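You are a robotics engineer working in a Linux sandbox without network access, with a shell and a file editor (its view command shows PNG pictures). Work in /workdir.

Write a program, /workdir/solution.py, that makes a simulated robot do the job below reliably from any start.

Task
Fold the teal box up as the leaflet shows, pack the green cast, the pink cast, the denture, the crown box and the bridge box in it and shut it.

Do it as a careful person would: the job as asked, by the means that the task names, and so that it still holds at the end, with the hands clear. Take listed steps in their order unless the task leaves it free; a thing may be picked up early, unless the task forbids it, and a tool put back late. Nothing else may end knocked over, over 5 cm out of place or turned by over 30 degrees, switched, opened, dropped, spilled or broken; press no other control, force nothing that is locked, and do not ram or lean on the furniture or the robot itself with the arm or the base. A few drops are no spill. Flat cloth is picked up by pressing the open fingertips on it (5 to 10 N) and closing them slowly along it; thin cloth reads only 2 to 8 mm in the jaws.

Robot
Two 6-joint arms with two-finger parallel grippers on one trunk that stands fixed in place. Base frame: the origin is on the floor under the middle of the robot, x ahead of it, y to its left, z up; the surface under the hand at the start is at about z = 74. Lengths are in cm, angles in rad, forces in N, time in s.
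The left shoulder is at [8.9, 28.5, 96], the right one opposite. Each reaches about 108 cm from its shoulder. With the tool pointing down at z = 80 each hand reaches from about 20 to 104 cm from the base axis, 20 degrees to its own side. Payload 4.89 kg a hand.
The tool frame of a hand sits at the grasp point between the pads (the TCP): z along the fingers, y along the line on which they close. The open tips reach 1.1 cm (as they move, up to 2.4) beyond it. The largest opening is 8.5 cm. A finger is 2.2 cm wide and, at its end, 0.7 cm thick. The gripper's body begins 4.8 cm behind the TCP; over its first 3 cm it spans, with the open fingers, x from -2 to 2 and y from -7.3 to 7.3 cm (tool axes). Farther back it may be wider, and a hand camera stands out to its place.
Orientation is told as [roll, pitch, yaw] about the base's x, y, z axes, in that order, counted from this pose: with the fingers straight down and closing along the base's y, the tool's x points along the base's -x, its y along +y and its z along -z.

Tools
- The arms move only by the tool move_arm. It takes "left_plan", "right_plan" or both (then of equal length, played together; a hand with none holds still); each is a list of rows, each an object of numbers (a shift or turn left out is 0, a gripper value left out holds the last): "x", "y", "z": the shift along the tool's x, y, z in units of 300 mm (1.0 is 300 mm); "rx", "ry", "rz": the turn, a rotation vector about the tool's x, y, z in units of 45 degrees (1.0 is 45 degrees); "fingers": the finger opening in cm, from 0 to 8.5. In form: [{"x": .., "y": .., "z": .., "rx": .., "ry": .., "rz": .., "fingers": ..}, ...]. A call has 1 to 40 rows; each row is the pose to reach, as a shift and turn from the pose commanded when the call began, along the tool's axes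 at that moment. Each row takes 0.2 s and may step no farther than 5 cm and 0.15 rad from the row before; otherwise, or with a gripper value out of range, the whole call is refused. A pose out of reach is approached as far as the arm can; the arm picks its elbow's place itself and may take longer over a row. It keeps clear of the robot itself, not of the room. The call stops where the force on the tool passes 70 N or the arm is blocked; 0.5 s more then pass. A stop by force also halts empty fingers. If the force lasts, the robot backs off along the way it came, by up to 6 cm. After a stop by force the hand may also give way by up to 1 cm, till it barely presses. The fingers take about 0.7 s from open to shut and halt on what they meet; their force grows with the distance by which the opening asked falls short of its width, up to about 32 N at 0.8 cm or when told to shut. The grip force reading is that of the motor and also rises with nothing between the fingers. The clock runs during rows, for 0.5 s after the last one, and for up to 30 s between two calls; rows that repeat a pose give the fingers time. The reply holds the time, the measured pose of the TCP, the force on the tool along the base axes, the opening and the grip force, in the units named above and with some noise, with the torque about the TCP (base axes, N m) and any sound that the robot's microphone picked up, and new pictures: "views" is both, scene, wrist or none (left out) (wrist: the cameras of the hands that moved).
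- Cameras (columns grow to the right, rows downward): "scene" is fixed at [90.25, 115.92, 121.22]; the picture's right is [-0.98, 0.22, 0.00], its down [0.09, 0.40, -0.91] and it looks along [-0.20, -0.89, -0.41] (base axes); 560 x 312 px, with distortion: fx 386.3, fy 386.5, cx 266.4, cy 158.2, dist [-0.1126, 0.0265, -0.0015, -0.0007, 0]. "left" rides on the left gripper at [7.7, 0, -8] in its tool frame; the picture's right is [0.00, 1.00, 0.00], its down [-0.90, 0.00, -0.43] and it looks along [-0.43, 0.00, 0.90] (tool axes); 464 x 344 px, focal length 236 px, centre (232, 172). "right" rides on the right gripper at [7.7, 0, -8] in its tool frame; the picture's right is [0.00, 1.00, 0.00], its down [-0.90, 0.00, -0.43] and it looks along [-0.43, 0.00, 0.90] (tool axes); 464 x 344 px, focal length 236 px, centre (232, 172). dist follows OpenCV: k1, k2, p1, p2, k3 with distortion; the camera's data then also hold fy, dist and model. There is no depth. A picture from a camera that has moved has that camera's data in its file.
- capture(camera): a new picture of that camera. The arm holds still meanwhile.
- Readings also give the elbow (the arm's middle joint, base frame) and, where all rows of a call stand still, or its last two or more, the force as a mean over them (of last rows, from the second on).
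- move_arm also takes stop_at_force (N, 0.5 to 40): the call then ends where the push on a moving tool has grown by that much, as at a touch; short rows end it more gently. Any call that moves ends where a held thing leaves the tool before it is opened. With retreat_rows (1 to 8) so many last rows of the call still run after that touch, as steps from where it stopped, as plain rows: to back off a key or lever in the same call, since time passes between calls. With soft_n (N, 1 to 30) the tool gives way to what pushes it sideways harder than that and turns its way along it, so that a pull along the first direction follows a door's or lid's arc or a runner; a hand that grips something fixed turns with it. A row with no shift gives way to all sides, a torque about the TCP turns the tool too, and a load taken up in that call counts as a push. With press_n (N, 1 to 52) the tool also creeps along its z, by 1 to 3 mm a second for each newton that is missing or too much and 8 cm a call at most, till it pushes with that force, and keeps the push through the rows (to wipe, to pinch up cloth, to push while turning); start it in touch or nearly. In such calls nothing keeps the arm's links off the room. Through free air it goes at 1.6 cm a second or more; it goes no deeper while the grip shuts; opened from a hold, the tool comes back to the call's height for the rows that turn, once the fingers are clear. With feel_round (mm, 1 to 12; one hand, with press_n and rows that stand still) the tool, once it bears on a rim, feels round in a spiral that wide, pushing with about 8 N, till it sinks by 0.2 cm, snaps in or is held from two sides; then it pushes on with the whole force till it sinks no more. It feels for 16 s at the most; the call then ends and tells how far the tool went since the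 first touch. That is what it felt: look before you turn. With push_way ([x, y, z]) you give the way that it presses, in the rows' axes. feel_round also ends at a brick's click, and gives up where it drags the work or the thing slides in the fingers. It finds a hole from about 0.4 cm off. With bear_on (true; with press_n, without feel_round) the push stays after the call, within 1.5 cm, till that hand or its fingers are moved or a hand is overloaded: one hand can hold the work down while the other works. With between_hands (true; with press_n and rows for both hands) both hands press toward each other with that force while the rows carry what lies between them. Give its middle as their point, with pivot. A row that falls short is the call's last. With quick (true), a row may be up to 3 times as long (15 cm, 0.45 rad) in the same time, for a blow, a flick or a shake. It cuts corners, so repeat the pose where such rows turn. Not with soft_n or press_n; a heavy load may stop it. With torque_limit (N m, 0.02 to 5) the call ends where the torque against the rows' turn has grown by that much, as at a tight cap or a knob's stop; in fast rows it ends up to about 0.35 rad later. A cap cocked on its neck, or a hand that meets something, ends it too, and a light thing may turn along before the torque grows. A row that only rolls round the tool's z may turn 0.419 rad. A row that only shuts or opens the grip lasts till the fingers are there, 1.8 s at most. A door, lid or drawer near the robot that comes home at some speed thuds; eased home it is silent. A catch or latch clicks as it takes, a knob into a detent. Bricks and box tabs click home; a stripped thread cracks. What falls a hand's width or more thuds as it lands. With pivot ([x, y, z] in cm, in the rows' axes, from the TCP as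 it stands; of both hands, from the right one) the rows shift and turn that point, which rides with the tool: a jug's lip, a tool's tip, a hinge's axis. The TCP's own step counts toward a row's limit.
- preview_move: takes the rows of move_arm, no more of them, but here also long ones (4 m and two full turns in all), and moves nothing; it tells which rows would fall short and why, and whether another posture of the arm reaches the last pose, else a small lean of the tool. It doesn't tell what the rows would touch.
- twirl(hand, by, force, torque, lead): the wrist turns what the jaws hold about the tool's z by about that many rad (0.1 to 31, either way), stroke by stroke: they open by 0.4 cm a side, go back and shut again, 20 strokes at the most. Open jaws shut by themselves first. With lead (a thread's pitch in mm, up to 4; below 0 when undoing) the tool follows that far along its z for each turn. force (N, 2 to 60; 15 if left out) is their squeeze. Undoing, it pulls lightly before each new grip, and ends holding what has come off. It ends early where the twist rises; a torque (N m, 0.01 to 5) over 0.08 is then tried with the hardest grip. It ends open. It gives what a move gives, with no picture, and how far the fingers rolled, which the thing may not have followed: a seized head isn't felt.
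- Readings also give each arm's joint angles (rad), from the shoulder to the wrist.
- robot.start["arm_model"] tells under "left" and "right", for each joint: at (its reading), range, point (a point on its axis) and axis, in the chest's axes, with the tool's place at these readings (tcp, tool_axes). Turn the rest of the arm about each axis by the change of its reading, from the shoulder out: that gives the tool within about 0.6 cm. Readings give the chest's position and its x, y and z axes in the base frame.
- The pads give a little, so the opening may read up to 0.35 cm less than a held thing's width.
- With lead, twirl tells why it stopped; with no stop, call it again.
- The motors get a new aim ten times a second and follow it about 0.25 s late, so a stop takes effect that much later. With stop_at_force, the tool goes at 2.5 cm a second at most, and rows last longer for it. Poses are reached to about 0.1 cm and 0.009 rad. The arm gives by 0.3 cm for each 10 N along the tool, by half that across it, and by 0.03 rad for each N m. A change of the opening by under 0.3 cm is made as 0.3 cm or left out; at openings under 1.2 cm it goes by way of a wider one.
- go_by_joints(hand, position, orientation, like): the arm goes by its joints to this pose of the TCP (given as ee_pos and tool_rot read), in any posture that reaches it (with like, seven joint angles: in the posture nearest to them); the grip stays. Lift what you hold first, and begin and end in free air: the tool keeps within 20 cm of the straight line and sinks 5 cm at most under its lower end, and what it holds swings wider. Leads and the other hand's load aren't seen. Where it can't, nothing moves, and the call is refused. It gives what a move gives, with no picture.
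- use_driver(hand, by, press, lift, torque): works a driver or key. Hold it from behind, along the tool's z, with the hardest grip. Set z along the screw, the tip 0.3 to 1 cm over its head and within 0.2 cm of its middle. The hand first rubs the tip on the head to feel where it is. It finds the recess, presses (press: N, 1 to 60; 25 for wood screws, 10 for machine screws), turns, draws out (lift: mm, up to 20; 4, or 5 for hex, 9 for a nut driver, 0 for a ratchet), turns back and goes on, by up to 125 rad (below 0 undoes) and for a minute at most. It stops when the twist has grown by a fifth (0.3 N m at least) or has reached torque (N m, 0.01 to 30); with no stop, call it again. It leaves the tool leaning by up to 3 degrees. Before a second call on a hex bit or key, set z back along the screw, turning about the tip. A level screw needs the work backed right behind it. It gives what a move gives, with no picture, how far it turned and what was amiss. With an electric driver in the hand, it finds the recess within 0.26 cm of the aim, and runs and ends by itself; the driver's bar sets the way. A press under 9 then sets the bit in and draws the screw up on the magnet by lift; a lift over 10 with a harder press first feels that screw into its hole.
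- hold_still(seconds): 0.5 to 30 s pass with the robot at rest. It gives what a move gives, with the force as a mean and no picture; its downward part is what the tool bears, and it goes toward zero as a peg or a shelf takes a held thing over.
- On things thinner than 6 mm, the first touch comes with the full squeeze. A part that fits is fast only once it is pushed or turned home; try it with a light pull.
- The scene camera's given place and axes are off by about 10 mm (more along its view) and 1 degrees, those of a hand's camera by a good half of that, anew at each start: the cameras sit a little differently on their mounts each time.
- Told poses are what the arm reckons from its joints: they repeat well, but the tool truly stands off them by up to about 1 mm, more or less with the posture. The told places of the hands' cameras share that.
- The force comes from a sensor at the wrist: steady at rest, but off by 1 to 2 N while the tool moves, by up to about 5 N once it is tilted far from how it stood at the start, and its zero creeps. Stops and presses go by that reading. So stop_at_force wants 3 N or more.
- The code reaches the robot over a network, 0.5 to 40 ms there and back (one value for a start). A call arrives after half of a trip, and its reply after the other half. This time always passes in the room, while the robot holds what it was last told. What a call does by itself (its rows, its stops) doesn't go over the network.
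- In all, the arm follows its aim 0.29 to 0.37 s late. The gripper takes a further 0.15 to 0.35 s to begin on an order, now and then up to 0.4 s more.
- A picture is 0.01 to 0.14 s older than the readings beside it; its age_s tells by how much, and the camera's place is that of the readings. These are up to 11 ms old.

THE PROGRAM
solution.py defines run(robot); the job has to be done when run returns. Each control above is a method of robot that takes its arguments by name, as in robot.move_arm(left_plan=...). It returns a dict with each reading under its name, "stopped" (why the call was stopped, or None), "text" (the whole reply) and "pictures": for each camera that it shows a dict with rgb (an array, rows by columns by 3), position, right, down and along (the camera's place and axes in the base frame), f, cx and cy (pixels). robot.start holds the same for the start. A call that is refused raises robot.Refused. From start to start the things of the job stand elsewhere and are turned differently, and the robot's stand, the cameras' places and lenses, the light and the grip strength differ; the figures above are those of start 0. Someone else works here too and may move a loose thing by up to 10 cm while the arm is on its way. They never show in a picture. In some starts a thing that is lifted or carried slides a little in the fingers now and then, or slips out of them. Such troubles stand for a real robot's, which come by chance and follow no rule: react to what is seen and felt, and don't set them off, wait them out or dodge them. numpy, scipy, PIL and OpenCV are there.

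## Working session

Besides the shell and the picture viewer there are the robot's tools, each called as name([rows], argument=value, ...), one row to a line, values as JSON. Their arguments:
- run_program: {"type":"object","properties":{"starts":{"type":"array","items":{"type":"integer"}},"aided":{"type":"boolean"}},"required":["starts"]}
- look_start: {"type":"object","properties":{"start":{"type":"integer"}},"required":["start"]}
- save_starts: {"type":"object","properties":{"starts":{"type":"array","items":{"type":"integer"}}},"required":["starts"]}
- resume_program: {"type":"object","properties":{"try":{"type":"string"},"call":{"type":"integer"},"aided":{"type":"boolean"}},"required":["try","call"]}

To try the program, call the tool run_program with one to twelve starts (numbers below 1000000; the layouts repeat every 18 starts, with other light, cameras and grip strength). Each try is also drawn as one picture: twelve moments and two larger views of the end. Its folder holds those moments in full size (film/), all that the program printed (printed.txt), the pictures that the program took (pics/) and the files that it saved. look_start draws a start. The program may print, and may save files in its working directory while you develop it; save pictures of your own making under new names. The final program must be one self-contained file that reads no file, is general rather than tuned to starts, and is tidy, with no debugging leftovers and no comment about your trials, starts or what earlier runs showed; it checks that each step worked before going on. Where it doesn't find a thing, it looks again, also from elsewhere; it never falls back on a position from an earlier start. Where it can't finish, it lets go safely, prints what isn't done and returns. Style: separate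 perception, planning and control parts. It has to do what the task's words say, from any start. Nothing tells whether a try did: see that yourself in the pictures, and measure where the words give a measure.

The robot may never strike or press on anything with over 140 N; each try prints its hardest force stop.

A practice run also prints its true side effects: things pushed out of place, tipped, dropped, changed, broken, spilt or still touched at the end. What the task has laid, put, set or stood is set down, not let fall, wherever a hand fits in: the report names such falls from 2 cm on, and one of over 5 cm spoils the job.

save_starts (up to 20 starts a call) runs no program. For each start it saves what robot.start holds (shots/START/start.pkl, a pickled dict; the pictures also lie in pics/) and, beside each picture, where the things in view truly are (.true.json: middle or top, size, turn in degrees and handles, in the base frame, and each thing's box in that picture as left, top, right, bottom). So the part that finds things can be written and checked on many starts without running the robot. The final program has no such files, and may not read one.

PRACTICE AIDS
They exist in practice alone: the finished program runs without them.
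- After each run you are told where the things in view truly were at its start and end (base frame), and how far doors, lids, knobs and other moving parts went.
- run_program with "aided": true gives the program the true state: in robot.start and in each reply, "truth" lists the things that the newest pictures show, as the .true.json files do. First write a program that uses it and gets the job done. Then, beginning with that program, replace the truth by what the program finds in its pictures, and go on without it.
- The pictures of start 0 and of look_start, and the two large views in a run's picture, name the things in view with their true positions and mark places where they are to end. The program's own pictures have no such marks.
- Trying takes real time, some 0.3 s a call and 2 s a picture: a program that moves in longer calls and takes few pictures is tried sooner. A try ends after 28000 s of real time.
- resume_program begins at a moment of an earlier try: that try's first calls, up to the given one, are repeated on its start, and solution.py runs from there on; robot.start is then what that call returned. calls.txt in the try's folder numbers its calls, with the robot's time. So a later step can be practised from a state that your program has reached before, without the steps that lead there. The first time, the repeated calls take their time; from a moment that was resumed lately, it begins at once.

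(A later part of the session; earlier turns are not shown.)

```bash
cd /workdir && cat dev/src/c_planning.py
```

```text
# ======================================================================================
# Planning
# ======================================================================================
# A way is a list of waypoints; a waypoint is (tool pose, finger gap).  The ways for folding
# and shutting are given in the box frame.


def placed(frame, way):
    return [(frame @ tool, gap) for tool, gap in way]


def beside(waypoint, x, y, z):
    return shifted(waypoint[0], vec(x, y, z)), waypoint[1]


def above(waypoint, height):
    return beside(waypoint, 0, 0, height)


def backed_off(waypoint, distance):
    return waypoint[0] @ pose((0, 0, -distance)), waypoint[1]


def half_turned(waypoint):
    return waypoint[0] @ pose(rotation=turn(Z, 180)), waypoint[1]


# ---- Getting about ----

UPRIGHT_REACH = 87.0
TRAVEL_HEIGHT = TABLE + 27
TWIST_RANGE = {"left": (-153, 182), "right": (-181, 150)}


def homeward(hand, point):
    return (ARM_BASE[hand] - point) * (1, 1, 0)


def stretch(hand, point):
    return np.linalg.norm(homeward(hand, point), axis=-1)


def hand_for(point):
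    """The right hand if it reaches a point with its fingers upright, else the nearer hand."""
    return "right" if stretch("right", point) < UPRIGHT_REACH else min(SIDE, key=lambda hand: stretch(hand, point))


def posture(hand, tool):
    """A tool pose as seven numbers: its place, its tilt and its twist, both counted from home.

    The tilt is a rotation vector; the twist is zero when the camera is on the side of the arm's base.
    """
    axes = turn(Z, -bearing(homeward(hand, tool[:3, 3]))) @ tool[:3, :3]
    axis = np.cross(-Z, axes[:, 2])
    tilt = axis / max(np.linalg.norm(axis), 1e-9) * np.arctan2(np.linalg.norm(axis), -axes[2, 2])
    middle = np.mean(TWIST_RANGE[hand])
    twist = wrap(bearing(rotation_of(-tilt) @ axes[:, 0]) - middle) + middle
    return np.concatenate([tool[:3, 3], tilt, [twist]])


def tool_from_posture(hand, values):
    place, tilt, twist = values[:3], values[3:6], values[6]
    return pose(place, turn(Z, bearing(homeward(hand, place))) @ rotation_of(tilt) @ tool_axes(heading(twist)))


def twist_room(hand, tool):
    """How far the wrist is from the nearer end of its turn."""
    (least, most), twist = TWIST_RANGE[hand], posture(hand, tool)[6]
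    return min(twist - least, most - twist)


def plan_swing(hand, start, goal, gap=None):
    """A straight way on which the wrist turns the way round that its joint allows."""
    a, b = posture(hand, start), posture(hand, goal)
    return [(tool_from_posture(hand, a + share * (b - a)), gap)
            for share in steps(0, 1, 1 / (1 + abs(b - a)[6] // 50))[1:]]


def plan_travel(hand, start, goal, gap=None):
    """A way to a pose that passes over whatever stands on the table."""
    def lifted(tool):
        home, rise = homeward(hand, tool[:3, 3]), excess(TRAVEL_HEIGHT, tool[2, 3])
        return shifted(tool, rise * Z + unit(home) * min(rise, excess(np.linalg.norm(home), 80)))

    if np.linalg.norm((goal - start)[:2, 3]) < 12 and np.linalg.norm(turn_between(start, goal)) < 0.5:
        return [(goal, gap)]
    return [(lifted(start), None)] + plan_swing(hand, lifted(start), lifted(goal), gap) + [(goal, gap)]


def plan_view(hand, target, distance, twist=0.0, lean=0.0):
    """The tool pose from which the hand's camera sees a point, clear of the fingers."""
    home = unit(homeward(hand, target))
    axes = tool_axes(turn(Z, twist) @ home, lean, home)
    return tool_at(target, axes, CAMERA_PLACE + distance * vec(-0.15, 0, 0.99))


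def plan_scan(hand, aside=0.0):
    """Views of the part of the table that lies before a hand; another aside gives other views."""
    looks = {"right": ((42, -5, 52, -35, 0), (66, -22, 50, -15, 5), (92, -5, 58, -15, 32)),
             "left": ((58, 25, 52, 15, 0), (85, 35, 50, 0, 12), (106, 55, 50, 0, 32))}[hand]
    return [plan_view(hand, vec(x - 4 * abs(aside), y + 10 * aside, TABLE), distance, twist + 50 * aside, lean)
            for x, y, distance, twist, lean in looks]


def plan_blank_views(hand, blank):
    """Two views of the whole blank, with the camera turned about."""
    middle = apply(blank.frame, (0, 5, 0))
    lean = np.interp(stretch(hand, middle), (60, 85, 110), (0, 22, 42))
    return [plan_view(hand, middle, 48, twist, lean) for twist in (-80, 70)]


def plan_inside_view(tool, box):
    """The camera above the box's middle, where no wall hides anything; the tool is not turned."""
    return tool_at(apply(box.frame, (0, -1, 0)), tool_axes(tool[:3, 0] * (1, 1, 0)), CAMERA_PLACE + (-5.8, 0, 28))


def plan_rest(hand):
    return pose((40, -SIDE[hand] * 52, TABLE + 38), tool_axes(-X))


def plan_standby(hand, lid_up=False):
    """Above and beside the box, with all of it in the camera's view."""
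    x, y, z = (14, 7, 32) if lid_up else (17, 2, 25)
    return pose((SIDE[hand] * x, y, z), tool_axes(SIDE[hand] * X)), WIDE_OPEN


# ---- Picking up a flat panel ----

SCOOP_LEAN = 30.0


@dataclass(frozen=True)
class Edge:
    """A free edge of the flat blank at which a panel is picked up.

    Both fingers end up under the panel, or astride it.
    """
    middle: tuple
    outward: tuple
    gap: float
    lift: float
    astride: bool = False


def side_edge(hand):
    return Edge((SIDE[hand] * 15.05, 0.0), (SIDE[hand], 0), WIDE_OPEN, 0.6)


FRONT_EDGE = Edge((0.0, -19.5), (0, -1), 5.0, 0.9)
WING_EDGE = Edge((-13.65, 23.0), (-1, 0), 4.6, 0.9, astride=True)


def edge_pose(edge, lifter, bearer, lean=0.0):
    """Both fingertips beside an edge, each given as (way in past the edge, height)."""
    outward = vec(*edge.outward, 0)
    along = np.cross(-Z, outward)
    half = edge.gap / 2 + PAD_THICKNESS / 2
    tips = (bearer, lifter) if edge.astride else (lifter, bearer)
    a, b = (vec(*edge.middle, height) - inward * outward + s * half * along
            for s, (inward, height) in zip((1, -1), tips))
    y = unit(a - b)
    z = tool_axes(outward, lean)[:, 2]
    z = unit(z - y * (z @ y))
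    axes = np.column_stack([np.cross(y, z), y, z])
    return tool_at((a + b) / 2, axes, (-FINGER_HALF_WIDTH, 0, tip_reach(edge.gap))), edge.gap


def plan_bite(edge, bite):
    """One fingertip on the table, pushed against the edge by this much."""
    return edge_pose(edge, (bite, 0.0), (bite - 0.5, 0.0))


def plan_scoop(edge, bite):
    """One fingertip lifts the edge a little by friction; the other one gets under it."""
    clear = bite - 0.5
    lifted, waiting, under = (bite + 0.05, edge.lift), (clear, 0.0), (bite + 0.05, 0.0)
    then, last = ((clear - 0.2, 1.0), (clear - 0.4, 1.3)) if edge.astride else ((clear, 0.6), (bite, 1.15))
    return ([edge_pose(edge, (bite + 0.02, edge.lift / 2), waiting)] + [edge_pose(edge, lifted, waiting)] * 4
            + [edge_pose(edge, lifted, under)] * 3
            + [edge_pose(edge, (clear, edge.lift), under)] * 3
            + [edge_pose(edge, then, (bite + 0.15, 0.6), SCOOP_LEAN / 2),
               edge_pose(edge, last, (bite + 0.35, 1.15), SCOOP_LEAN)])


# ---- Folding ----

def plan_hold(hand, x, y, lean=0.0, toward=None, gap=WIDE_OPEN):
    """The fingertips on the box's floor."""
    axes = tool_axes(SIDE[hand] * X, lean, toward)
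    return tips_against(vec(x, y, CARD), Z, axes, gap), gap


FRONT_HOLD = plan_hold("left", -3.5, 5.5, 25, unit((-1, 1, 0)), 0.0)


def carry_panel(name, edge, angles, lean, overlap):
    """The fingers' sides bear a panel's edge; once it is steep, their tips push its outer face."""
    frame = panel_pose(name, angles)
    axes = tool_axes(vec(*edge.outward, 0), lean)
    corner = apply(frame, vec(*edge.middle, 0))
    down_the_face, normal = frame[:3, :3] @ -vec(*edge.outward, 0), frame[:3, :3] @ -Z
    along = axes[:, 2] if axes[:, 2] @ normal > 0 and normal[2] < 0 else down_the_face
    return tool_at(corner + overlap * along, axes, (-FINGER_HALF_WIDTH, 0, tip_reach(edge.gap))), edge.gap


def push_panel(name, angles, point, axes, gap):
    """The fingertips against the outer face of a panel, at a point given in the flat blank."""
    frame = panel_pose(name, angles)
    return tips_against(apply(frame, vec(*point, 0)), frame[:3, :3] @ -Z, axes, gap), gap


def plan_side(hand, first, last):
    name, edge, s = f"{hand} side", side_edge(hand), SIDE[hand]
    way = []
    for angle in steps(first, last, 8):
        if angle < 100:
            overlap = np.interp(angle, (20, 50, 100), (0.7, 1.1, 0.8))
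            way.append(carry_panel(name, edge, {name: angle}, SCOOP_LEAN, overlap))
        else:
            axes = tool_axes(s * X, np.interp(angle, (100, 150), (SCOOP_LEAN, 5)))
            way.append(push_panel(name, {name: angle}, (s * 13.9, 0), axes, edge.gap))
    return way


def plan_ear(hand, end, first, last):
    """The shut fingers push an ear round its upright crease, and rise to help it over the floor's edge."""
    s, e = SIDE[hand], -1 if end == "front" else 1
    name = f"{hand} {end} ear"
    axes = tool_axes(s * X, 10, unit(vec(s, e, 0)))
    return [push_panel(name, {f"{hand} side": np.interp(angle, (70, 130), (90, 88)), name: angle},
                       (s * np.interp(angle, (60, 120), (10.8, 11.7)), e * 11.7), axes, 0.0)
            for angle in steps(first, last, 10)]


def front_angles(total):
    """How the three creases of the front share a turn of the inner wall that is pushed at its end.

    While the inner wall presses the ears down, the front wall is drawn out a little, so that
    the sides can come upright behind it.
    """
    marks = (0, 35, 102, 117, 150, 172, 190, 210, 240, 255, 270)
    wall = np.interp(total, marks, (0, 15, 90, 90, 90, 89, 89, 90, 90, 90, 90))
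    top = np.interp(total, marks, (0, 10, 6, 14, 46, 69, 86, 96, 96, 94, 90))
    return {"front wall": wall, "wall top": top, "inner wall": total - wall - top}


def plan_front(first, last, last_lean=SCOOP_LEAN):
    """The fingers bear the front wall by the inner wall's edge."""
    totals = steps(first, last, 6)
    return [carry_panel("inner wall", FRONT_EDGE, front_angles(total), lean,
                        np.interp(total, (20, 60, 100), (1.0, 1.6, 1.0)))
            for total, lean in zip(totals, np.linspace(SCOOP_LEAN, last_lean, len(totals)))]


def plan_roll(first, last):
    """One finger rolls the inner wall over while the other one backs the front wall."""
    way = []
    for total in steps(first, last, 5):
        frame = panel_pose("inner wall", front_angles(total))
        reach = np.interp(total, (100, 150, 185, 215, 245), (18.5, 17.9, 17.6, 18.1, 18.9))
        point, normal = apply(frame, vec(0, -reach, 0)), frame[:3, :3] @ -Z
        axes = tool_axes(X, np.interp(total, (45, 100, 120, 180), (8, SCOOP_LEAN, SCOOP_LEAN, 0)), -Y)
        inward = -axes[:, 1]
        corners = [-0.35 * inward, 0.35 * inward, 0.95 * inward - 0.65 * axes[:, 2]]
        tip = point + normal * max(-corner @ normal for corner in corners) - 0.35 * inward
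        gap = 5.0 if total < 205 else tip[1] + np.interp(total, (205, 235), (9.4, 8.4))
        way.append((tool_at(tip, axes, (0, -gap / 2, tip_reach(gap))), gap))
    return way


def astride_front(gap, height):
    """One finger against the outside of the front wall, the other one in the box."""
    return tips_at(vec(0, max(gap, 0.95) / 2 - 8.35, height), tool_axes(X), max(gap, 1.0)), gap


def on_wall_top(x, lean=0.0):
    return tips_against(vec(x, -7.75, 5.8), Z, tool_axes(X, lean, -Y), 0.0), 0.0


def plan_raise_lid(first, last):
    """The rear finger bears the left wing, and with it the lid and the back wall."""
    way, gap = [], WING_EDGE.gap
    for angle in steps(first, last, 6):
        edge = apply(panel_pose("left wing", {"back wall": angle}), vec(-13.65, 25.0, 0))
        axes = turn(Z, np.interp(angle, (25, 50), (-14, 0))) @ tool_axes(-X, SCOOP_LEAN)
        overlap = np.interp(angle, (6, 25, 60), (0.9, 1.8, 2.8))
        way.append((tool_at(edge, axes, (-FINGER_HALF_WIDTH, gap / 2, tip_reach(gap) - overlap)), gap))
    return way


UPRIGHT = {"back wall": 86, "lid": 4}
LEANING = {"back wall": (18, 72), "lid": (0, 30)}


def pinch_panel(name, angles, tip, slant, camera, gap):
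    """The fingers astride a panel, from the flap's end, their tips at a point of the flat blank."""
    z = -turn(Z, -slant) @ Y
    x = camera * np.cross(-z, Z)
    axes = np.column_stack([x, np.cross(z, x), z])
    return panel_pose(name, angles) @ tips_at(vec(*tip, CARD / 2), axes, CARD), gap


def pinch_wing(hand, angle, gap=0.0, lid=UPRIGHT):
    s = SIDE[hand]
    return pinch_panel(f"{hand} wing", {**lid, f"{hand} wing": angle}, (s * 11.6, 23.3), s * 25, s, gap)


def pinch_flap(angles, gap=0.0):
    return pinch_panel("flap", angles, (-3.5, 29.8), -20, -1, gap)


def plan_flap(start, first, last):
    """The pinching fingers turn the flap and let the back wall settle where it is out of the way."""
    return [pinch_flap({"flap": angle,
                        "back wall": np.interp(angle, (0, 45), (start["back wall"], 42)),
                        "lid": np.interp(angle, (0, 45), (start["lid"], 8))}) for angle in steps(first, last, 8)]


# ---- Shutting ----

SHUT = {"lid": 84, "left wing": 65, "right wing": 65, "flap": 42}


def lid_angles(total):
    return {"back wall": min(total, 89), "lid": max(0, total - 89)}


def plan_sweep(first, last):
    """The open fingers stand behind the lid's far crease and bring it up and over."""
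    way, gap = [], 4.0
    for total in steps(first, last, 8):
        crease = apply(panel_pose("lid", lid_angles(total)), vec(-3.5, 28.85, 0))
        axes = tool_axes(-Y, np.interp(total, (30, 70, 100, 130), (28, 5, -4, -10)), Y)
        if total < 95:
            way.append((tool_at(crease, axes, (FINGER_HALF_WIDTH + 0.1, 0, tip_reach(gap) - 1.8)), gap))
        else:
            way.append(push_panel("lid", lid_angles(total), (-3.5, 27.4), axes, gap))
    return way


def cup_crease(name, lid, place, reach, depth, fold, slant=0.0):
    """One fingertip on the outer face of a panel, the other on that of the panel it hangs from.

    The wrist slants along the crease toward the flap's end, or toward the right side.
    """
    panel = PANELS[name]
    outward = vec(*panel.outward, 0)
    along = np.abs(np.cross(outward, Z))
    crease = vec(*panel.crease, 0) * (1 - along) + place * along
    on_parent = crease - reach * outward
    on_panel = (crease + (depth * cos(fold) + CARD / 2 * sin(fold)) * outward
                + (depth * sin(fold) + CARD / 2 * (1 - cos(fold))) * Z)
    inward = np.cross(np.cross(outward, Z), unit(on_panel - on_parent))
    z, x = cos(slant) * inward - sin(slant) * along, sin(slant) * inward + cos(slant) * along
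    gap = np.linalg.norm(on_panel - on_parent)
    local = tool_at((on_panel + on_parent) / 2, np.column_stack([x, np.cross(z, x), z]),
                    (FINGER_HALF_WIDTH * np.sign(slant), 0, tip_reach(gap)))
    return panel_pose(panel.parent, lid_angles(89 + lid)) @ local, gap


def cup_wing(hand, lid, fold):
    return cup_crease(f"{hand} wing", lid, 24.8, 4.0, 2.6, fold, 42)
< truncated lines 363-365 >
...(lid, fold):
    return cup_crease("flap", lid, 1.0, 4.0, 2.3, fold)


def cup_back(lid):
    return half_turned(cup_crease("lid", lid, -3.0, 2.5, 3.0, lid - 4))


# ---- Where to work, and how to get the blank there ----

BLANK_MIDDLE = vec(0, 6.8, 0)
BLANK_OUTLINE = hull([corner for panel in PANELS.values() for corner in panel.outline])
BLANK_RIM = at_height(outline_samples(BLANK_OUTLINE, 3.0)[0], 0.0)
SCOOP_SITES = at_height(both_halves([(16, -5.5), (16, 5.5), (3.5, -20.5)]) + ((-14.5, 20), (-14.5, 26)), 0.0)
HAND_ROOM = at_height([(33, -4), (31, 6), (27, 13), (9, 39), (-3, 42)], 0.0)


def spread(poses, points):
    """Points of the box frame in the base frame, for each row (x, y, yaw) of poses."""
    poses = np.asarray(poses, float)[..., None, :]
    moved = (points[:, :2] @ (1, 1j)) * np.exp(1j * np.radians(poses[..., 2])) + poses[..., :2] @ (1, 1j)
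    return np.stack([moved.real, moved.imag], axis=-1)


def choose_work_place(bench):
    """The place at which both hands reach all creases, on the table and clear of the leaflet."""
    poses = grid_of(steps(50, 64, 1), steps(-10, 24, 1), steps(-78, -42, 2))

    def distance(hand, x, y):
        return np.linalg.norm(spread(poses, np.array([(x, y)]))[:, 0] - ARM_BASE[hand][:2], axis=1)

    cost = (excess(distance("left", -3.5, 35), 77) ** 3 + excess(distance("right", 20, -3), 62) ** 3
            + excess(37, distance("left", -25, 0)) ** 3 + excess(31, distance("right", 0, -33)) ** 3
            + 6 * excess(clearance(bench.top, spread(poses, SCOOP_SITES)).max(axis=1), -1.5) ** 2
            + 10 * excess(2, bench.from_leaflet(spread(poses, np.vstack([BLANK_RIM, HAND_ROOM]))).min(axis=1)) ** 2
            + 0.01 * ((poses - (53, 5, -62)) ** 2).sum(axis=1))
    return Box(*poses[cost.argmin()])


def blank_at(middle, yaw):
    x, y, _ = middle - turn(Z, yaw) @ BLANK_MIDDLE
    return Box(x, y, yaw)


def blank_between(a, b, share):
    """The blank part of the way from one place to another, turning about its middle."""
    first, last = apply(a.frame, BLANK_MIDDLE), apply(b.frame, BLANK_MIDDLE)
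    return blank_at(first + share * (last - first), a.yaw + share * wrap(b.yaw - a.yaw))


def blank_sweep(route):
    return [blank_between(a, b, share) for a, b in zip(route, route[1:]) for share in steps(0, 1, 0.1)]


def plan_blank_route(blank, goal, bench):
    """Places for the blank: it is slid to where it has room, turned there and slid to its goal."""
    def route(middle):
        return [blank, blank_at(middle, blank.yaw), blank_at(middle, goal.yaw), goal]

    def cost(middle):
        poses = np.array([(box.x, box.y, box.yaw) for box in blank_sweep(route(middle))])
        rim, middles = spread(poses, BLANK_RIM), spread(poses, BLANK_MIDDLE[None])[:, 0]
        return (20 * (excess(2, bench.from_leaflet(rim).min(axis=1)) ** 2).sum()
                + 0.05 * (excess(clearance(bench.top, rim).max(axis=1), 2) ** 2).sum()
                + 20 * (excess(clearance(bench.top, middles), -14) ** 2).sum()
                + np.linalg.norm(np.diff(middles, axis=0), axis=1).sum()
                + 0.1 * np.linalg.norm(middle - target) + excess(stretch("right", middle), 86) ** 2)

    target = apply(goal.frame, BLANK_MIDDLE)
    return route(min(target + at_height(grid_of(steps(-12, 15, 3), steps(-9, 21, 3)), 0.0), key=cost))


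def plan_press_points(blank, goal):
    """Where the hands press on the blank to slide it: both, if both reach, else the nearer one."""
    halfway = blank_between(blank, goal, 0.5)
    middle = apply(halfway.frame, (0, 3, 0))
    home = unit(sum(unit(homeward(hand, middle)) for hand in SIDE))

    def pressing(hand, sideways):
        outward = SIDE[hand] * np.cross(Z, home)
        axes = tool_axes(outward, 11) if sideways else tool_axes(homeward(hand, middle))
        return inverse(halfway.frame) @ tips_against(middle + sideways * outward + CARD * Z, Z, axes, 0.0), 0.0

    both = {hand: pressing(hand, 11.0) for hand in SIDE}
    if all(stretch(hand, (box.frame @ both[hand][0])[:3, 3]) < 82 for hand in SIDE for box in (blank, goal)):
        return both
    nearer = min(SIDE, key=lambda hand: stretch(hand, middle))
    return {nearer: pressing(nearer, 0.0)}


def plan_drag(blank, goal, points):
    """The blank's places under the pressing fingertips, which go a little farther as they slip."""
    travel = max(np.linalg.norm(((goal.frame - blank.frame) @ tool)[:3, 3]) for tool, _ in points.values())
    return [blank_between(blank, goal, share) for share in np.linspace(0, 1 + 0.9 / max(travel, 1), 12)]


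# ---- Carrying things ----

THING_RADIUS = 3.7
TILTED_REACH = 104.0


@dataclass(frozen=True)
class Obstacle:
    """What a carried thing has to pass over, if it comes nearer to it than the margin."""
    outline: np.ndarray
    height: float
    margin: float


def box_obstacles(box):
    if not box.angles:
        return [Obstacle(hull(apply(box.frame, BLANK_RIM)), CARD, 6.0)]
    body, lid = (hull(apply(box.frame, at_height(both_halves([(x, near), (x, far)]), 0.0)))
                 for x, near, far in ((9.8, -8.3, 14), (13, 17, 33)))
    return [Obstacle(body, 5.9, 7.0), Obstacle(lid, 23.0, 10.5)]


def list_obstacles(box, bench, others):
    leaflet = [] if bench.leaflet is None else [Obstacle(bench.leaflet, 45.0, 5.0)]
    return box_obstacles(box) + leaflet + [Obstacle(hull(thing.corners), 2.6, 6.5) for thing in others]


def is_over_obstacle(point, obstacles):
    return any(o.height > CARD and clearance(o.outline, point) < o.margin for o in obstacles)


def work_clearance(points, route):
    """How far points keep from where the blank is going to be and from the hands that fold it."""
    room = hull(apply(route[-1].frame, np.vstack([BLANK_RIM * 1.15, at_height([(21, -3), (21, 3)], 0.0)])))
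    return np.min([clearance(room, points)]
                  + [clearance(hull(apply(box.frame, BLANK_RIM)), points) for box in blank_sweep(route)], axis=0)


def is_in_the_way(thing, route):
    now = clearance(hull(apply(route[0].frame, BLANK_RIM)), thing.place) if len(route) > 1 else np.inf
    return work_clearance(thing.place, route) < min(THING_RADIUS + 1, now - 0.3)


def is_at_hand(thing, box):
    """Whether the right hand can bring a thing to the box without passing the lid."""
    x, y, _ = apply(inverse(box.frame), thing.place)
    return stretch("right", thing.place) < UPRIGHT_REACH and (x > 15 or y < 10)


def list_spots(route, bench, others):
    """Spots on the table, and for each a measure of the room that a thing would lack there."""
    spots = at_height(grid_of(steps(25, 110, 1.0), steps(-60, 70, 1.0)), TABLE)
    spots = spots[clearance(bench.top, spots) < -THING_RADIUS]
    lacks = [excess(clearance(bench.top, spots), -7), excess(8, bench.from_leaflet(spots)),
             2 * excess(THING_RADIUS + 2, work_clearance(spots, route))]
    lacks += [excess(11, np.linalg.norm(spots - thing.place, axis=1)) for thing in others]
    return spots, 10 * np.sum(np.square(lacks), axis=0)


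def choose_parking_spot(hand, route, bench, others):
    """A free spot to the right of the box; the right hand leaves the nearer ones to the left hand."""
    spots, cost = list_spots(route, bench, others)
    left, right = (stretch(side, spots) for side in SIDE)
    cost += 10 * (excess(right, UPRIGHT_REACH - 5) ** 2 + excess(38, right) ** 2
                  + excess(20, apply(inverse(route[-1].frame), spots)[:, 0]) ** 2)
    cost += left + 100 * excess(left, UPRIGHT_REACH) ** 2 if hand == "left" else np.abs(left - 101)
    return spots[cost.argmin()]


def choose_near_spot(hand, thing, route, bench, others):
    """The free spot next to a far thing that a hand reaches with its fingers upright."""
    spots, cost = list_spots(route, bench, others)
    under_the_hand = spots + 9 * homeward(hand, spots) / stretch(hand, spots)[:, None]
    for other in others:
        cost += 10 * excess(11, np.linalg.norm(under_the_hand - other.place, axis=1)) ** 2
    cost += np.linalg.norm(spots - thing.place, axis=1) + 8 * excess(stretch(hand, spots), UPRIGHT_REACH - 3)
    return spots[cost.argmin()]


@dataclass(frozen=True)
class Transfer:
    """The tool poses at which a hand takes a thing and sets it down, and the width it should feel."""
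    hand: str
    take: np.ndarray
    leave: np.ndarray
    width: float
    play: float = 2.4
    tolerance: float = 0.9
    lift: float = 1.5


def crowding(tool, gap, outlines):
    """How far the open fingers would cut into some outlines."""
    across = np.outer((-1, 1), (gap / 2, gap / 2 + 1.1)).ravel()
    fingers = apply(tool, at_height(grid_of((-FINGER_HALF_WIDTH, 0, FINGER_HALF_WIDTH), across), 0))
    return sum(excess(0.1, clearance(outline, fingers).min()) for outline in outlines)


def surroundings(box, others):
    """The outlines of what stands in the way of the fingers: other things and the box's walls."""
    walls = [hull(apply(box.frame, at_height(grid_of(x, y), 0.0))) for x, y in (
        ((-10.5, -9.3), (-9, 9)), ((9.3, 10.5), (-9, 9)), ((-10, 10), (-9, -7.2)), ((-10, 10), (7.7, 9)))]
    return [hull(thing.corners) for thing in others] + (walls if box.angles else [])


def plan_upright_transfer(hand, thing, goals, grips, outlines):
    """The easiest way to bring a thing to one of some frames with the fingers upright, or None."""
    options = []
    for grip in grips:
        for spin in range(0, 360, KINDS[thing.name].symmetry):
            for camera in (-90, 90):
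                local = tips_at(vec(0, grip.offset, grip.height), tool_axes(heading(grip.across + camera)), grip.width)
                take = thing.frame @ flat_pose(0, 0, 0, spin) @ local
                play = 2.4 if crowding(take, grip.width + 3, outlines) == 0 else 1.0
                crowded = crowding(take, grip.width + play, outlines)
                for rank, goal in enumerate(goals):
                    room = min(twist_room(hand, take), twist_room(hand, goal @ local))
                    if room > 0 and crowded < 0.6:
                        cost = 200 * crowded + 40 * (rank + grips.index(grip)) - min(room, 90)
                        options.append((cost, Transfer(hand, take, goal @ local, grip.width, play)))
    return min(options, key=lambda option: option[0])[1] if options else None


def plan_drawing_in(hand, thing, spot):
    """The hand, stretched out with its camera on top, draws a far thing in along the table."""
    farthest = max(stretch(hand, thing.place), stretch(hand, spot))
    lean = np.interp(farthest, (UPRIGHT_REACH, TILTED_REACH), (30, 52))
    short = min(excess(stretch(hand, thing.place), TILTED_REACH + 1), 1.5)

    def grasp(point):
        home = unit(homeward(hand, point))
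        axes = tool_axes(turn(Z, -SIDE[hand] * 176) @ home, lean, home)
        return tips_at(point + (short - 0.4) * home + (0.4 + FINGER_HALF_WIDTH * sin(lean)) * Z, axes, 6.0)

    return Transfer(hand, grasp(thing.place), grasp(spot), 6.1, tolerance=2.6, lift=0.25)


def plan_laying_flat(hand, thing, spot):
    """A thing that stands on edge is taken as it comes and set down aslant, so that it tips over."""
    take = max((tips_at(thing.place + 1.8 * Z, tool_axes(way * heading(thing.yaw)), 3.0) for way in (-1, 1)),
               key=lambda tool: twist_room(hand, tool))
    home = unit(homeward(hand, spot))
    leave = tips_at(spot + 2.3 * Z, tool_axes(turn(Z, -SIDE[hand] * 120) @ home, 52, home), 3.0)
    return Transfer(hand, take, leave, 4.3, play=4.2, tolerance=2.7, lift=3.0)


def packed_frame(name, box):
    x, y, yaw = KINDS[name].place
    return box.frame @ flat_pose(x, y, CARD, yaw)


def lies_on(thing, box):
    """Whether a thing stands on the card rather than on the table."""
    on_blank = not box.angles and clearance(hull(apply(box.frame, BLANK_RIM)), thing.place) < 0
    return on_blank or is_inside(thing, box)


def is_inside(thing, box):
    return bool(box.angles) and np.all(np.abs(apply(inverse(box.frame), thing.place)[:2]) < (9.5, 8.0))


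def misplacement(thing, box):
    """How far a thing's outline sticks out of the one it is to have in the box."""
    return clearance(hull(apply(packed_frame(thing.name, box), KINDS[thing.name].corners)), thing.corners).max()


def plan_parking(thing, route, bench, others):
    """A transfer to a free spot, if possible turned as the thing is to lie in the box; a far thing is drawn in."""
    hand = hand_for(thing.place)
    if stretch(hand, thing.place) > UPRIGHT_REACH:
        return plan_drawing_in(hand, thing, choose_near_spot(hand, thing, route, bench, others))
    spot, yaw = choose_parking_spot(hand, route, bench, others), yaw_of(packed_frame(thing.name, route[-1]))
    if thing.on_edge and not is_inside(thing, route[0]):
        return plan_laying_flat(hand, thing, spot)
    goals = [flat_pose(*spot, yaw + change) for change in (0, 50, -50)]
    return plan_upright_transfer(hand, thing, goals, KINDS[thing.name].grips, surroundings(route[0], others))


def plan_packing(thing, box, others):
    """The transfer to a thing's place in the box; None if it has to be set down elsewhere first."""
    if not is_at_hand(thing, box) or (thing.on_edge and not is_inside(thing, box)):
        return None
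    return plan_upright_transfer("right", thing, [packed_frame(thing.name, box)], KINDS[thing.name].grips[:1],
                                 surroundings(box, others))


def plan_carry(transfer, bench, obstacles):
    """A low way over the table from where a thing is taken to above where it is set down."""
    first, last = transfer.take[:3, 3], transfer.leave[:3, 3]

    def track(via):
        points = np.vstack([np.linspace(a, b, 1 + int(np.linalg.norm(b - a) / 2.5), endpoint=False)
                            for a, b in ((first, via), (via, last))] + [last])
        heights = np.max([np.where(clearance(o.outline, points) < o.margin, o.height, 0) for o in obstacles], axis=0)
        heights = maximum_filter1d(heights, 3)
        return points, heights + np.where(heights > 0, max(transfer.lift, 1.5), transfer.lift)

    def cost(via):
        points, heights = track(via)
        lengths = np.linalg.norm(np.diff(points, axis=0), axis=1)
        risks = 1 + 0.05 * heights ** 2 + excess(clearance(bench.top, points), -6) ** 2
        return lengths @ risks[1:] + excess(stretch(transfer.hand, via), stretch(transfer.hand, first)) ** 2

    middle = (first + last) / 2
    points, heights = track(min(middle + at_height(grid_of(steps(-30, 30, 5), steps(-30, 30, 5)), 0.0), key=cost))
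    travelled = np.cumsum(np.linalg.norm(np.diff(points, axis=0, prepend=points[:1]), axis=1))
    a, b = posture(transfer.hand, transfer.take), posture(transfer.hand, transfer.leave)
    floor = min(first[2], last[2])
    way = [tool_from_posture(transfer.hand, np.concatenate([point[:2], [floor + height], (a + share * (b - a))[3:]]))
           for point, height, share in zip(points, heights, travelled / max(travelled[-1], 1e-6))]
    return [(tool, None) for tool in way]
```

```bash
cd /workdir && cat dev/src/d_control.py
```

```text
# ======================================================================================
# Control
# ======================================================================================

TOOL_DOWN = np.diag([-1.0, 1.0, -1.0])
FAST, CARRYING, SLOW, GENTLE = 4.5, 3.0, 1.5, 0.6
MOST_ROWS = 40
GIVE = 0.03


class Hands:
    """Moves the two hands through absolute waypoints: (pose, finger gap), either may be None."""

    def __init__(self, robot):
        self.robot = robot
        self.reply, self.clicks = robot.start, 0
        self.aim = {hand: self.where(hand) for hand in SIDE}
        self.gap = {hand: min(self.opening(hand), WIDE_OPEN) for hand in SIDE}

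    def where(self, hand):
        rotation = Rotation.from_euler("xyz", self.reply[f"{hand}_tool_rot"]).as_matrix()
        return pose(self.reply[f"{hand}_ee_pos"], rotation @ TOOL_DOWN)

    def force(self, hand):
        return np.array(self.reply[f"{hand}_force"], float)

    def opening(self, hand):
        return float(self.reply[f"{hand}_finger_gap"])

    def _sample(self, ways, step):
        """Cuts the hands' ways into rows that reach their n-th waypoints together."""
        rows = {hand: [] for hand in ways}
        now = {hand: (self.aim[hand], self.gap[hand]) for hand in ways}
        turn_step = min(0.14, 0.14 * step)
        for index in range(max(len(way) for way in ways.values())):
            goals, count = {}, 1
            for hand, way in ways.items():
                goal, gap = way[min(index, len(way) - 1)]
                goal = now[hand][0] if goal is None else goal
                goals[hand] = (goal, now[hand][1] if gap is None else gap)
                count = max(count, np.linalg.norm((goal - now[hand][0])[:3, 3]) / step,
                            np.linalg.norm(turn_between(now[hand][0], goal)) / turn_step)
            count = int(np.ceil(count - 1e-6))
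            for hand, (goal, gap) in goals.items():
                rows[hand] += [(blend(now[hand][0], goal, k / count), gap) for k in range(1, count + 1)]
            now = goals
        return rows

    def _plan(self, hand, rows):
        plan = []
        for goal, gap in rows:
            change = inverse(self.aim[hand]) @ goal
            values = [*change[:3, 3] / 30, *turn_between(np.eye(4), change) / (np.pi / 4), gap]
            plan.append(dict(zip(("x", "y", "z", "rx", "ry", "rz", "fingers"), map(float, values))))
        return plan

    def _call(self, rows, **options):
        plans = {f"{hand}_plan": self._plan(hand, part) for hand, part in rows.items()}
        self.reply = self.robot.move_arm(**plans, **options)
        self.clicks += str(self.reply.get("heard")).count("click")
        for hand, part in rows.items():
            self.aim[hand], self.gap[hand] = part[-1]

    def _settle(self, hand, free):
        """Keeps the record of the commanded pose true; tells whether the hand arrived."""
        actual = self.where(hand)
        off = np.linalg.norm((actual - self.aim[hand])[:3, 3])
        askew = np.linalg.norm(turn_between(actual, self.aim[hand]))
        arrived = off < 2.0 and askew < 0.08 and not self.reply["stopped"]
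        if not arrived:
            self.aim[hand] = actual
        elif free:
            self.aim[hand] = blend(self.aim[hand], actual, 1.0 if off > 0.15 or askew > 0.012 else 0.3)
        return arrived

    def follow(self, ways, step=FAST, free=True, carrying=False, **options):
        """Runs the ways of one or both hands; tells whether they got to their ends."""
        rows = self._sample(ways, step)
        while all(rows.values()):
            self._call({hand: part[:MOST_ROWS] for hand, part in rows.items()}, **options)
            parted = re.search(r"row (\d+).*left the tool", self.reply["stopped"] or "")
            last = all(len(part) <= MOST_ROWS for part in rows.values())
            arrived = all([self._settle(hand, free and last) for hand in rows])
            if parted and not carrying:
                done = int(parted.group(1)) - 1
                rows = self._sample({hand: part[done:] for hand, part in rows.items()}, step)
            elif arrived:
                rows = {hand: part[MOST_ROWS:] for hand, part in rows.items()}
            else:
                return False
        return True

    def move(self, hand, way, step=FAST, free=True, **options):
        if not self.follow({hand: way}, step, free, **options):
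            raise Failure(f"the {hand} hand did not get through ({self.reply['stopped']})")

    def move_both(self, ways, step=FAST, free=True):
        if not self.follow(ways, step, free):
            raise Failure(f"the hands did not get through ({self.reply['stopped']})")

    def work(self, hand, way, step=SLOW):
        """A move in touch with the work."""
        self.move(hand, way, step, free=False)

    def creep(self, ways, newtons=8.0):
        """Moves slowly and stops at a touch; tells whether the way was free."""
        return self.follow(ways, SLOW, free=False, stop_at_force=newtons)

    def travel(self, hand, goal, gap=None):
        self.move(hand, plan_travel(hand, self.aim[hand], goal, gap))

    def lift(self, hand, height):
        self.move(hand, [(shifted(self.aim[hand], height * Z), None)])

    def set_gap(self, hand, gap):
        self.work(hand, [(None, gap)] * 5)

    def press(self, hand, newtons, **options):
        """Presses straight down with a set force."""
        down = self.aim[hand][:3, :3].T @ -Z
        self._call({hand: [(self.aim[hand], self.gap[hand])] * 5},
                   press_n=newtons, push_way=[float(v) for v in down], **options)
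        if self.reply["stopped"]:
            self.aim[hand] = self.where(hand)
            raise Failure(f"the {hand} hand could not press ({self.reply['stopped']})")
        sunk = self.where(hand)[2, 3] - GIVE * self.force(hand)[2] - self.aim[hand][2, 3]
        self.aim[hand] = shifted(self.aim[hand], sunk * Z)

    def drag(self, ways, newtons):
        """Runs ways while the fingertips press down with a set force."""
        down = self.aim[next(iter(ways))][:3, :3].T @ -Z
        self.follow(ways, SLOW, free=False, press_n=newtons, push_way=[float(v) for v in down])
        self.aim.update({hand: shifted(self.where(hand), -GIVE * newtons * Z) for hand in ways})

    def release(self):
        """Both hands loosen their grip and back away along their fingers."""
        for hand in SIDE:
            here = (self.where(hand), min(self.opening(hand) + 1.5, WIDE_OPEN))
            self.follow({hand: [here] * 4 + [backed_off(here, 6)]}, SLOW)

    def wait(self, seconds):
        self.reply = self.robot.hold_still(seconds=seconds)

    def picture(self, camera):
        return self.robot.capture(camera=camera)["pictures"][camera]
```

```bash
cd /workdir && cat dev/h.py; cat dev/aid.py; cat dev/build.py; tail -3 runs/072_start172/marks.jsonl | cut -c1-300; grep backears runs/072_start172/marks.jsonl | cut -c1-2500
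```

```text
# ---- dev harness: logs perception against the truth, saves views ----
import os,time,traceback
LOG=[]; CFG=dict(box_truth=False,verbose=False)
def truth_thing(T,name):
    t=T.get(name); return None if t is None else Thing(name,*t['centre'][:2],t['foot_top_z'][0],t['yaw'])
def save(tag,views,**k):
    with open('log.pkl','ab') as f: pickle.dump(dict(tag=tag,views=[v.raw for v in views],mounts={h:m.copy() for h,m in views[0].mounts.items()} if views else None,**k),f)
def stamp(s): return f"[{s.hands.robot.n} t={s.hands.reply.get('time_s',0):.0f}]"
def angs(a): return ' '.join(f'{SH[n]}={a[n]:.0f}' for n in SH if abs(a.get(n,0))>.6)
class DevLookout(Lookout):
    def view(s,hand):
        p=s.hands.picture(hand); T=things(s.hands.robot.last); s.hands.robot.T.update(T)
        v=View(hand,p,s.hands.where(hand),s.hands.opening(hand),s.mounts)
        v.raw=(hand,{k:p[k] for k in('rgb','position','right','down','along','f','cx','cy')},s.hands.where(hand),s.hands.opening(hand),T); return v
    def boxerr(s,tag,views,**k):
        T={}
        for v in views: T.update(v.raw[4])
        if 'teal box' not in T: print(stamp(s),tag,'box',np.round([s.box.x,s.box.y,s.box.yaw],1),angs(s.box.angles)); save(tag,views,box=vars(s.box),**k); return
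        F=true_box({'truth':list(T.values())}); d=inverse(F)@s.box.frame; A=dict(s.hands.robot.ang)
        print(stamp(s),tag,f'box {F[0,3]:.1f},{F[1,3]:.1f},{yaw_of(F):.1f} err {d[0,3]:.2f},{d[1,3]:.2f},{yaw_of(d):.1f}','| true',angs(A),'| seen',angs({n:s.box.angles[n] for n in k.get('ranges') or ()}))
        save(tag,views,box=vars(s.box),true=(F[0,3],F[1,3],yaw_of(F),A),**k)
        if CFG['box_truth'] and tag=='look': s.box=Box(F[0,3],F[1,3],yaw_of(F),{n:a for n,a in A.items() if abs(a)>1.5 or n in s.box.angles})
    def calibrate(s,views):
        super().calibrate(views); s.boxerr('calib',views); print('   mounts',*s.mounts.values())
    def follow_blank(s,hands,expected):
        s.kept=[]; old=s.view; s.view=lambda h:(s.kept.append(old(h)),s.kept[-1])[1]
        super().follow_blank(hands,expected); del s.view; print('   expected',np.round([expected.x,expected.y,expected.yaw],1),list(hands),end=' '); s.boxerr('blank',s.kept)
    def look_at_box(s,ranges=None):
        before=vars(s.box); s.kept=[]; old=s.view; s.view=lambda h:(s.kept.append(old(h)),s.kept[-1])[1]
        try: super().look_at_box(ranges)
        finally: del s.view; s.boxerr('look',s.kept[-2:],ranges=ranges,before=before); print(f'    mm {mismatch(s.kept[-2:],s.box):.2f} {len(s.kept)}v') if len(s.kept)>2 or mismatch(s.kept,s.box)>.06 else 0
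    def has_box_stayed(s,view):
        m=mismatch([view],s.box); save('stayed',[view],box=vars(s.box))
        if m>.1: print(f'    stayed mm {m:.2f}')
        return super().has_box_stayed(view)
    def has_gone(s,name,hand):
        s.kept=[]; old=s.view; s.view=lambda h:(s.kept.append(old(h)),s.kept[-1])[1]
        try: g=super().has_gone(name,hand)
        finally: del s.view
        if s.kept: print(stamp(s),f'  share {name} {share_seen(s.kept[0],s.things[name]):.2f}','GONE' if g else ''); save('share',s.kept,thing=vars(s.things[name]))
        return g
    def spot(s,name,views,afresh=False):
        ok=super().spot(name,views,afresh); T={}
        for v in views: T.update(v.raw[4])
        t=truth_thing(T,name); o=f'{stamp(s)} spot {name} {len(views)}v'
        if t: o+=f" true {t.x:.1f},{t.y:.1f},{t.z:.1f},{t.yaw:.0f} tilt {T[name]['tilt']}"
        if ok:
            f=s.things[name]; o+=(f' err {f.x-t.x:.2f},{f.y-t.y:.2f},{wrap(f.yaw-t.yaw,KINDS[name].symmetry):.0f}' if t else f' at {f.x:.1f},{f.y:.1f},{f.yaw:.0f}')+f' m{f.misfit:.2f}'
            if is_inside(f,s.box): d=inverse(packed_frame(name,s.box))@(t or f).frame; o+=f' inbox {d[0,3]:.2f},{d[1,3]:.2f},{wrap(yaw_of(d),KINDS[name].symmetry):.0f} mis {misplacement(f,s.box):.2f}'
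        else: o+=' NOT FOUND'
        print(o)
        if len(views)==1: save('spot',views,name=name,box=vars(s.box))
        return ok
class DevCarrier(Carrier):
    def inhand(s,tag,name,tr,pic):
        if pic: save(tag,[s.lookout.view(tr.hand)],name=name)
        T=things(s.hands.robot.last); o=f'{stamp(s)}   {tag} {tr.hand[0]} gap {s.hands.opening(tr.hand):.2f}'
        if name in T: o+=f" intool {np.round(apply(inverse(s.hands.where(tr.hand)),T[name]['centre']),2)} yaw {wrap(T[name]['yaw']-yaw_of(s.hands.where(tr.hand))):.0f} tilt {T[name]['tilt']}"
        print(o)
    def carry(s,name,tr):
        s.inhand('taken',name,tr,False); ok=super().carry(name,tr); s.inhand('carried' if ok else 'LOST',name,tr,not ok); return ok
    def take(s,name,tr):
        ok=super().take(name,tr)
        if tr.play>4: print(stamp(s),'LAYING FLAT',name,ok)
        if not ok: print(stamp(s),'TAKE FAILED',s.hands.opening(tr.hand),np.round((s.hands.where(tr.hand)-tr.take)[:3,3],2))
        return ok
    def set_down(s,tr):
        d=super().set_down(tr); print(stamp(s),f'  down {d:.2f}'); return d
class DevFolder(Folder):
    def work(s,step=SLOW,**ways):
        super().work(step,**ways)
        if CFG['verbose']: rep(s.hands,s.lookout.box.frame,'     w',list(ways))
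def dev_job(robot,n=0,state=None):
    robot=Counted(robot,n); robot.T={}
    job=Job(robot); job.lookout=DevLookout(job.hands); job.carrier=DevCarrier(job.hands,job.lookout); job.folder=DevFolder(job.hands,job.lookout)
    if state:
        L=job.lookout; L.mounts.update({h:np.array(m) for h,m in state['mounts'].items()}); L.box=Box(**state['box']); L.bench=Bench(*map(np.array,state['bench'])); L.things={t['name']:Thing(**t) for t in state['things']}
        job.hands.aim={h:np.array(a) for h,a in state['aim'].items()}; job.hands.gap=dict(state['gap']); job.hands.clicks=state['clicks']; robot.ang=dict(state['ang'])
    return job
def mark(job,tag):
    import json
    L=job.lookout; H=job.hands
    st=dict(n=H.robot.n,tag=tag,mounts={h:m.tolist() for h,m in L.mounts.items()},box=vars(L.box),bench=[L.bench.top.tolist(),None if L.bench.leaflet is None else L.bench.leaflet.tolist()],things=[vars(t) for t in L.things.values()],aim={h:a.tolist() for h,a in H.aim.items()},gap=H.gap,clicks=H.clicks,ang=H.robot.ang)
    with open('marks.jsonl','a') as f: f.write(json.dumps(st,default=float)+'\n')
    print(stamp(job),'==== MARK',tag,time.strftime('%H:%M:%S'))

import contextlib,sys
def run(robot):
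    with open('out.txt','w',buffering=1) as f, contextlib.redirect_stdout(f):
        st=globals().get('STATE'); job=dev_job(robot,st['n'] if st else 0,st)
        try: main(job,st['tag'] if st else None)
        except Exception: traceback.print_exc(file=f)
def stages(job):
    F=job.folder
    def ready(): job.lookout.calibrate([job.lookout.view(h) for h in SIDE])
    return [('room',job.make_room),('ready',ready),('sides',lambda:[F.fold_side(h) for h in('right','left')]),('ears',lambda:[F.fold_ear(h,'front') for h in('right','left')]),
      ('raised',F.raise_front),('front',F.roll_front),('backears',lambda:[F.fold_ear(h,'back') for h in('right','left')]),('wings',F.fold_wings),('flap',F.fold_flap),
      ('packed',lambda:job.pack()),('shut',F.shut)]
def main(job,tag):
    S=stages(job); names=[n for n,_ in S]
    for n,f in S[names.index(tag)+1 if tag else 0:names.index(CFG.get('last','shut'))+1]: f(); mark(job,n)
# ---- dev aids ----
import pickle
np.set_printoptions(suppress=True,linewidth=220,precision=2)
SH={'left side':'LS','right side':'RS','left front ear':'LFE','right front ear':'RFE','left back ear':'LBE','right back ear':'RBE','front wall':'FW','wall top':'WT','inner wall':'IW','back wall':'BW','lid':'LID','flap':'FLAP','left wing':'LW','right wing':'RW'}
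def tname(n): return 'teal box '+{'flap':'lid flap','left wing':'left lid wing','right wing':'right lid wing'}.get(n,n)
def things(r):
    t=r.get('truth') or []
    if isinstance(t,dict): t=t.get('things',t)
    return {x['name']:x for x in t}
class Counted:
    def __init__(s,robot,n=0): s.r=robot; s.n=n; s.start=robot.start; s.Refused=robot.Refused; s.last=robot.start; s.ang={}; s.at={}
    def __getattr__(s,k):
        f=getattr(s.r,k)
        def g(**a):
            r=f(**a); s.n+=1
            if k!='preview_move':
                s.last=r; T=things(r)
                s.ang.update({n:T[tname(n)]['now'] for n in SH if tname(n) in T})
                for n in list(KINDS)+['teal box']:
                    if n not in T: continue
                    p=np.array(T[n]['centre'],float); q=s.at.get(n); s.at[n]=p
                    near=min([np.linalg.norm(np.array(r[h+'_ee_pos'])-p) for h in SIDE if h+'_ee_pos' in r] or [99])
                    if q is not None and np.linalg.norm(p-q)>1 and near>(15 if n=='teal box' else 4.5) and s.ang.get('lid',0)<10: print('   MOVED',s.n,n,q,p,'tilt',T[n]['tilt'],f'hand {near:.0f}')
                if r.get('heard'): print('   HEARD',s.n,r['heard'])
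                if r.get('stopped') and 'as much as was asked' not in r['stopped']: print('   STOPPED',s.n,r['stopped'][:110])
            return r
        return g
def true_box(r):
    T=things(r); b=T['teal box']; ang={n:T[tname(n)]['now'] for n in SH if tname(n) in T}
    P=[((0,0,.15),b['centre'])]
    for n in ang:
        p=PANELS[n]; q=p.parent; ok=True
        while q!='floor':
            ok&=q in ang; q=PANELS[q].parent
        if ok and 'wing' not in n: P.append((apply(panel_pose(p.parent,ang),vec(*p.crease,.15)),T[tname(n)]['pivot']))
    A=np.array([a for a,_ in P],float); B=np.array([a for _,a in P],float)
    s=least_squares(lambda v:np.r_[(apply(flat_pose(v[0],v[1],74,v[2]),A)-B)[:,:2].ravel(),.1*wrap(v[2]-b['yaw'])],[*b['centre'][:2],b['yaw']])
    return flat_pose(s.x[0],s.x[1],74,s.x[2])
def rep(H,box,tag,hands=('left','right'),names=None):
    r=H.robot.last; T=things(r); o=f"[{H.robot.n}] {tag} t={H.reply.get('time_s',0):.0f}"
    if 'teal box' in T:
        d=inverse(box)@true_box(r); o+=f" box {d[0,3]:.2f},{d[1,3]:.2f},{yaw_of(d):.1f} z{T['teal box']['centre'][2]} tl{T['teal box']['tilt']}"
    for h in hands:
        t=apply(inverse(box)@H.where(h),(0,0,tip_reach(min(8.5,H.opening(h)))))
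        o+=f" |{h[0]} {np.round(t,2)} F{np.round(box[:3,:3].T@H.force(h),1)} M{np.round(box[:3,:3].T@np.array(H.reply[h+'_moment'])*100)} g{H.opening(h):.2f}"
    o+=' | '+' '.join(f"{SH[n]}={T[tname(n)]['now']:.0f}" for n in (names or SH) if tname(n) in T and (names or abs(T[tname(n)]['now'])>.6))
    print(o)
def raised(w,dz): return (shifted(w[0],dz*Z),w[1])
"""python3 dev/build.py [tail files...]: concatenates dev/src/*.py (+ tails) into solution.py"""
import sys,glob
parts=[open(f).read().rstrip('\n') for f in sorted(glob.glob('/workdir/dev/src/*.py'))+['/workdir/dev/'+t for t in sys.argv[1:]]]
s='\n\n\n'.join(parts)+'\n'
compile(s,'solution.py','exec')
open('/workdir/solution.py','w').write(s)
print(len(s.splitlines()),'lines')
{"n": 675, "tag": "flap", "mounts": {"left": [-0.26177603980142766, 0.030671777551414075, 0.03980200538868854, 0.21773514111091288, -0.12426353041470699, -0.7257230224867816], "right": [0.8096593817532367, 0.24399143037372564, 0.9589896561743299, 0.16373043314542238, -0.08387511848988645, -0.0980735
{"n": 737, "tag": "packed", "mounts": {"left": [-0.26177603980142766, 0.030671777551414075, 0.03980200538868854, 0.21773514111091288, -0.12426353041470699, -0.7257230224867816], "right": [0.8096593817532367, 0.24399143037372564, 0.9589896561743299, 0.16373043314542238, -0.08387511848988645, -0.09807
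{"n": 768, "tag": "shut", "mounts": {"left": [-0.26177603980142766, 0.030671777551414075, 0.03980200538868854, 0.21773514111091288, -0.12426353041470699, -0.7257230224867816], "right": [0.8096593817532367, 0.24399143037372564, 0.9589896561743299, 0.16373043314542238, -0.08387511848988645, -0.0980735
{"n": 635, "tag": "backears", "mounts": {"left": [-0.26177603980142766, 0.030671777551414075, 0.03980200538868854, 0.21773514111091288, -0.12426353041470699, -0.7257230224867816], "right": [0.8096593817532367, 0.24399143037372564, 0.9589896561743299, 0.16373043314542238, -0.08387511848988645, -0.09807351209103597]}, "box": {"x": 52.66198609759517, "y": 13.159967139974974, "yaw": -59.63115088878874, "angles": {"right front ear": 90, "right back ear": 86, "right side": 95.76735969519346, "left front ear": 90, "left back ear": 86, "left side": 90.24747600196974, "front wall": 89.21120012534388, "inner wall": 88, "wall top": 92}}, "bench": [[[71.40369415283203, -42.37568664550781], [168.9844207763672, 55.205047607421875], [119.48695373535156, 104.70252227783203], [21.906217575073242, 7.121786594390869]], [[85.5952377319336, -8.141742706298828], [117.95441436767578, 22.136409759521484], [104.63128662109375, 36.37523651123047], [72.27210998535156, 6.097086429595947]]], "things": [{"name": "green cast", "x": 64.02252298614091, "y": -11.090126041240762, "z": 74.0, "yaw": 51.0, "misfit": 0.06507697280754055}, {"name": "pink cast", "x": 52.73118174617135, "y": -14.243656913879988, "z": 74.0, "yaw": 282.0, "misfit": 0.1716953733803231}, {"name": "denture", "x": 73.00698683377799, "y": -20.929332045571353, "z": 74.0, "yaw": 118.5, "misfit": 0.040503660467012835}, {"name": "crown box", "x": 83.9590294388339, "y": -19.971561306135683, "z": 74.0, "yaw": 31.5, "misfit": 0.07674913818585527},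 {"name": "bridge box", "x": 71.85719720302482, "y": -32.02512538520168, "z": 74.0, "yaw": 31.5, "misfit": 0.09574229868930371}], "aim": {"left": [[-0.5044340298089682, 0.8634501757424188, -0.0003218401329080551, 45.78961418738142], [0.8634497657044101, 0.504433331262225, -0.0012314287205517176, 28.881572441774917], [-0.0009009304547979864, -0.00089906733928411, -0.9999991900007895, 99.009], [0.0, 0.0, 0.0, 1.0]], "right": [[0.5035041360935022, -0.863992815327035, 0.0, 62.89494357598741], [-0.8639928153270351, -0.5035041360935021, 0.0, -0.5381652426823966], [0.0, 0.0, -1.0, 99.009], [0.0, 0.0, 0.0, 1.0]]}, "gap": {"left": 8.5, "right": 8.5}, "clicks": 2, "ang": {"wall top": 89.5, "inner wall": 89.8, "left front ear": 89.6, "left side": 90.3, "right side": 90.3, "right front ear": 89.6, "left back ear": 85.7, "right back ear": 86.0, "front wall": 89.5, "back wall": -0.0, "lid": -0.0, "flap": 0.0, "left wing": 0.1, "right wing": 0.1}}
```

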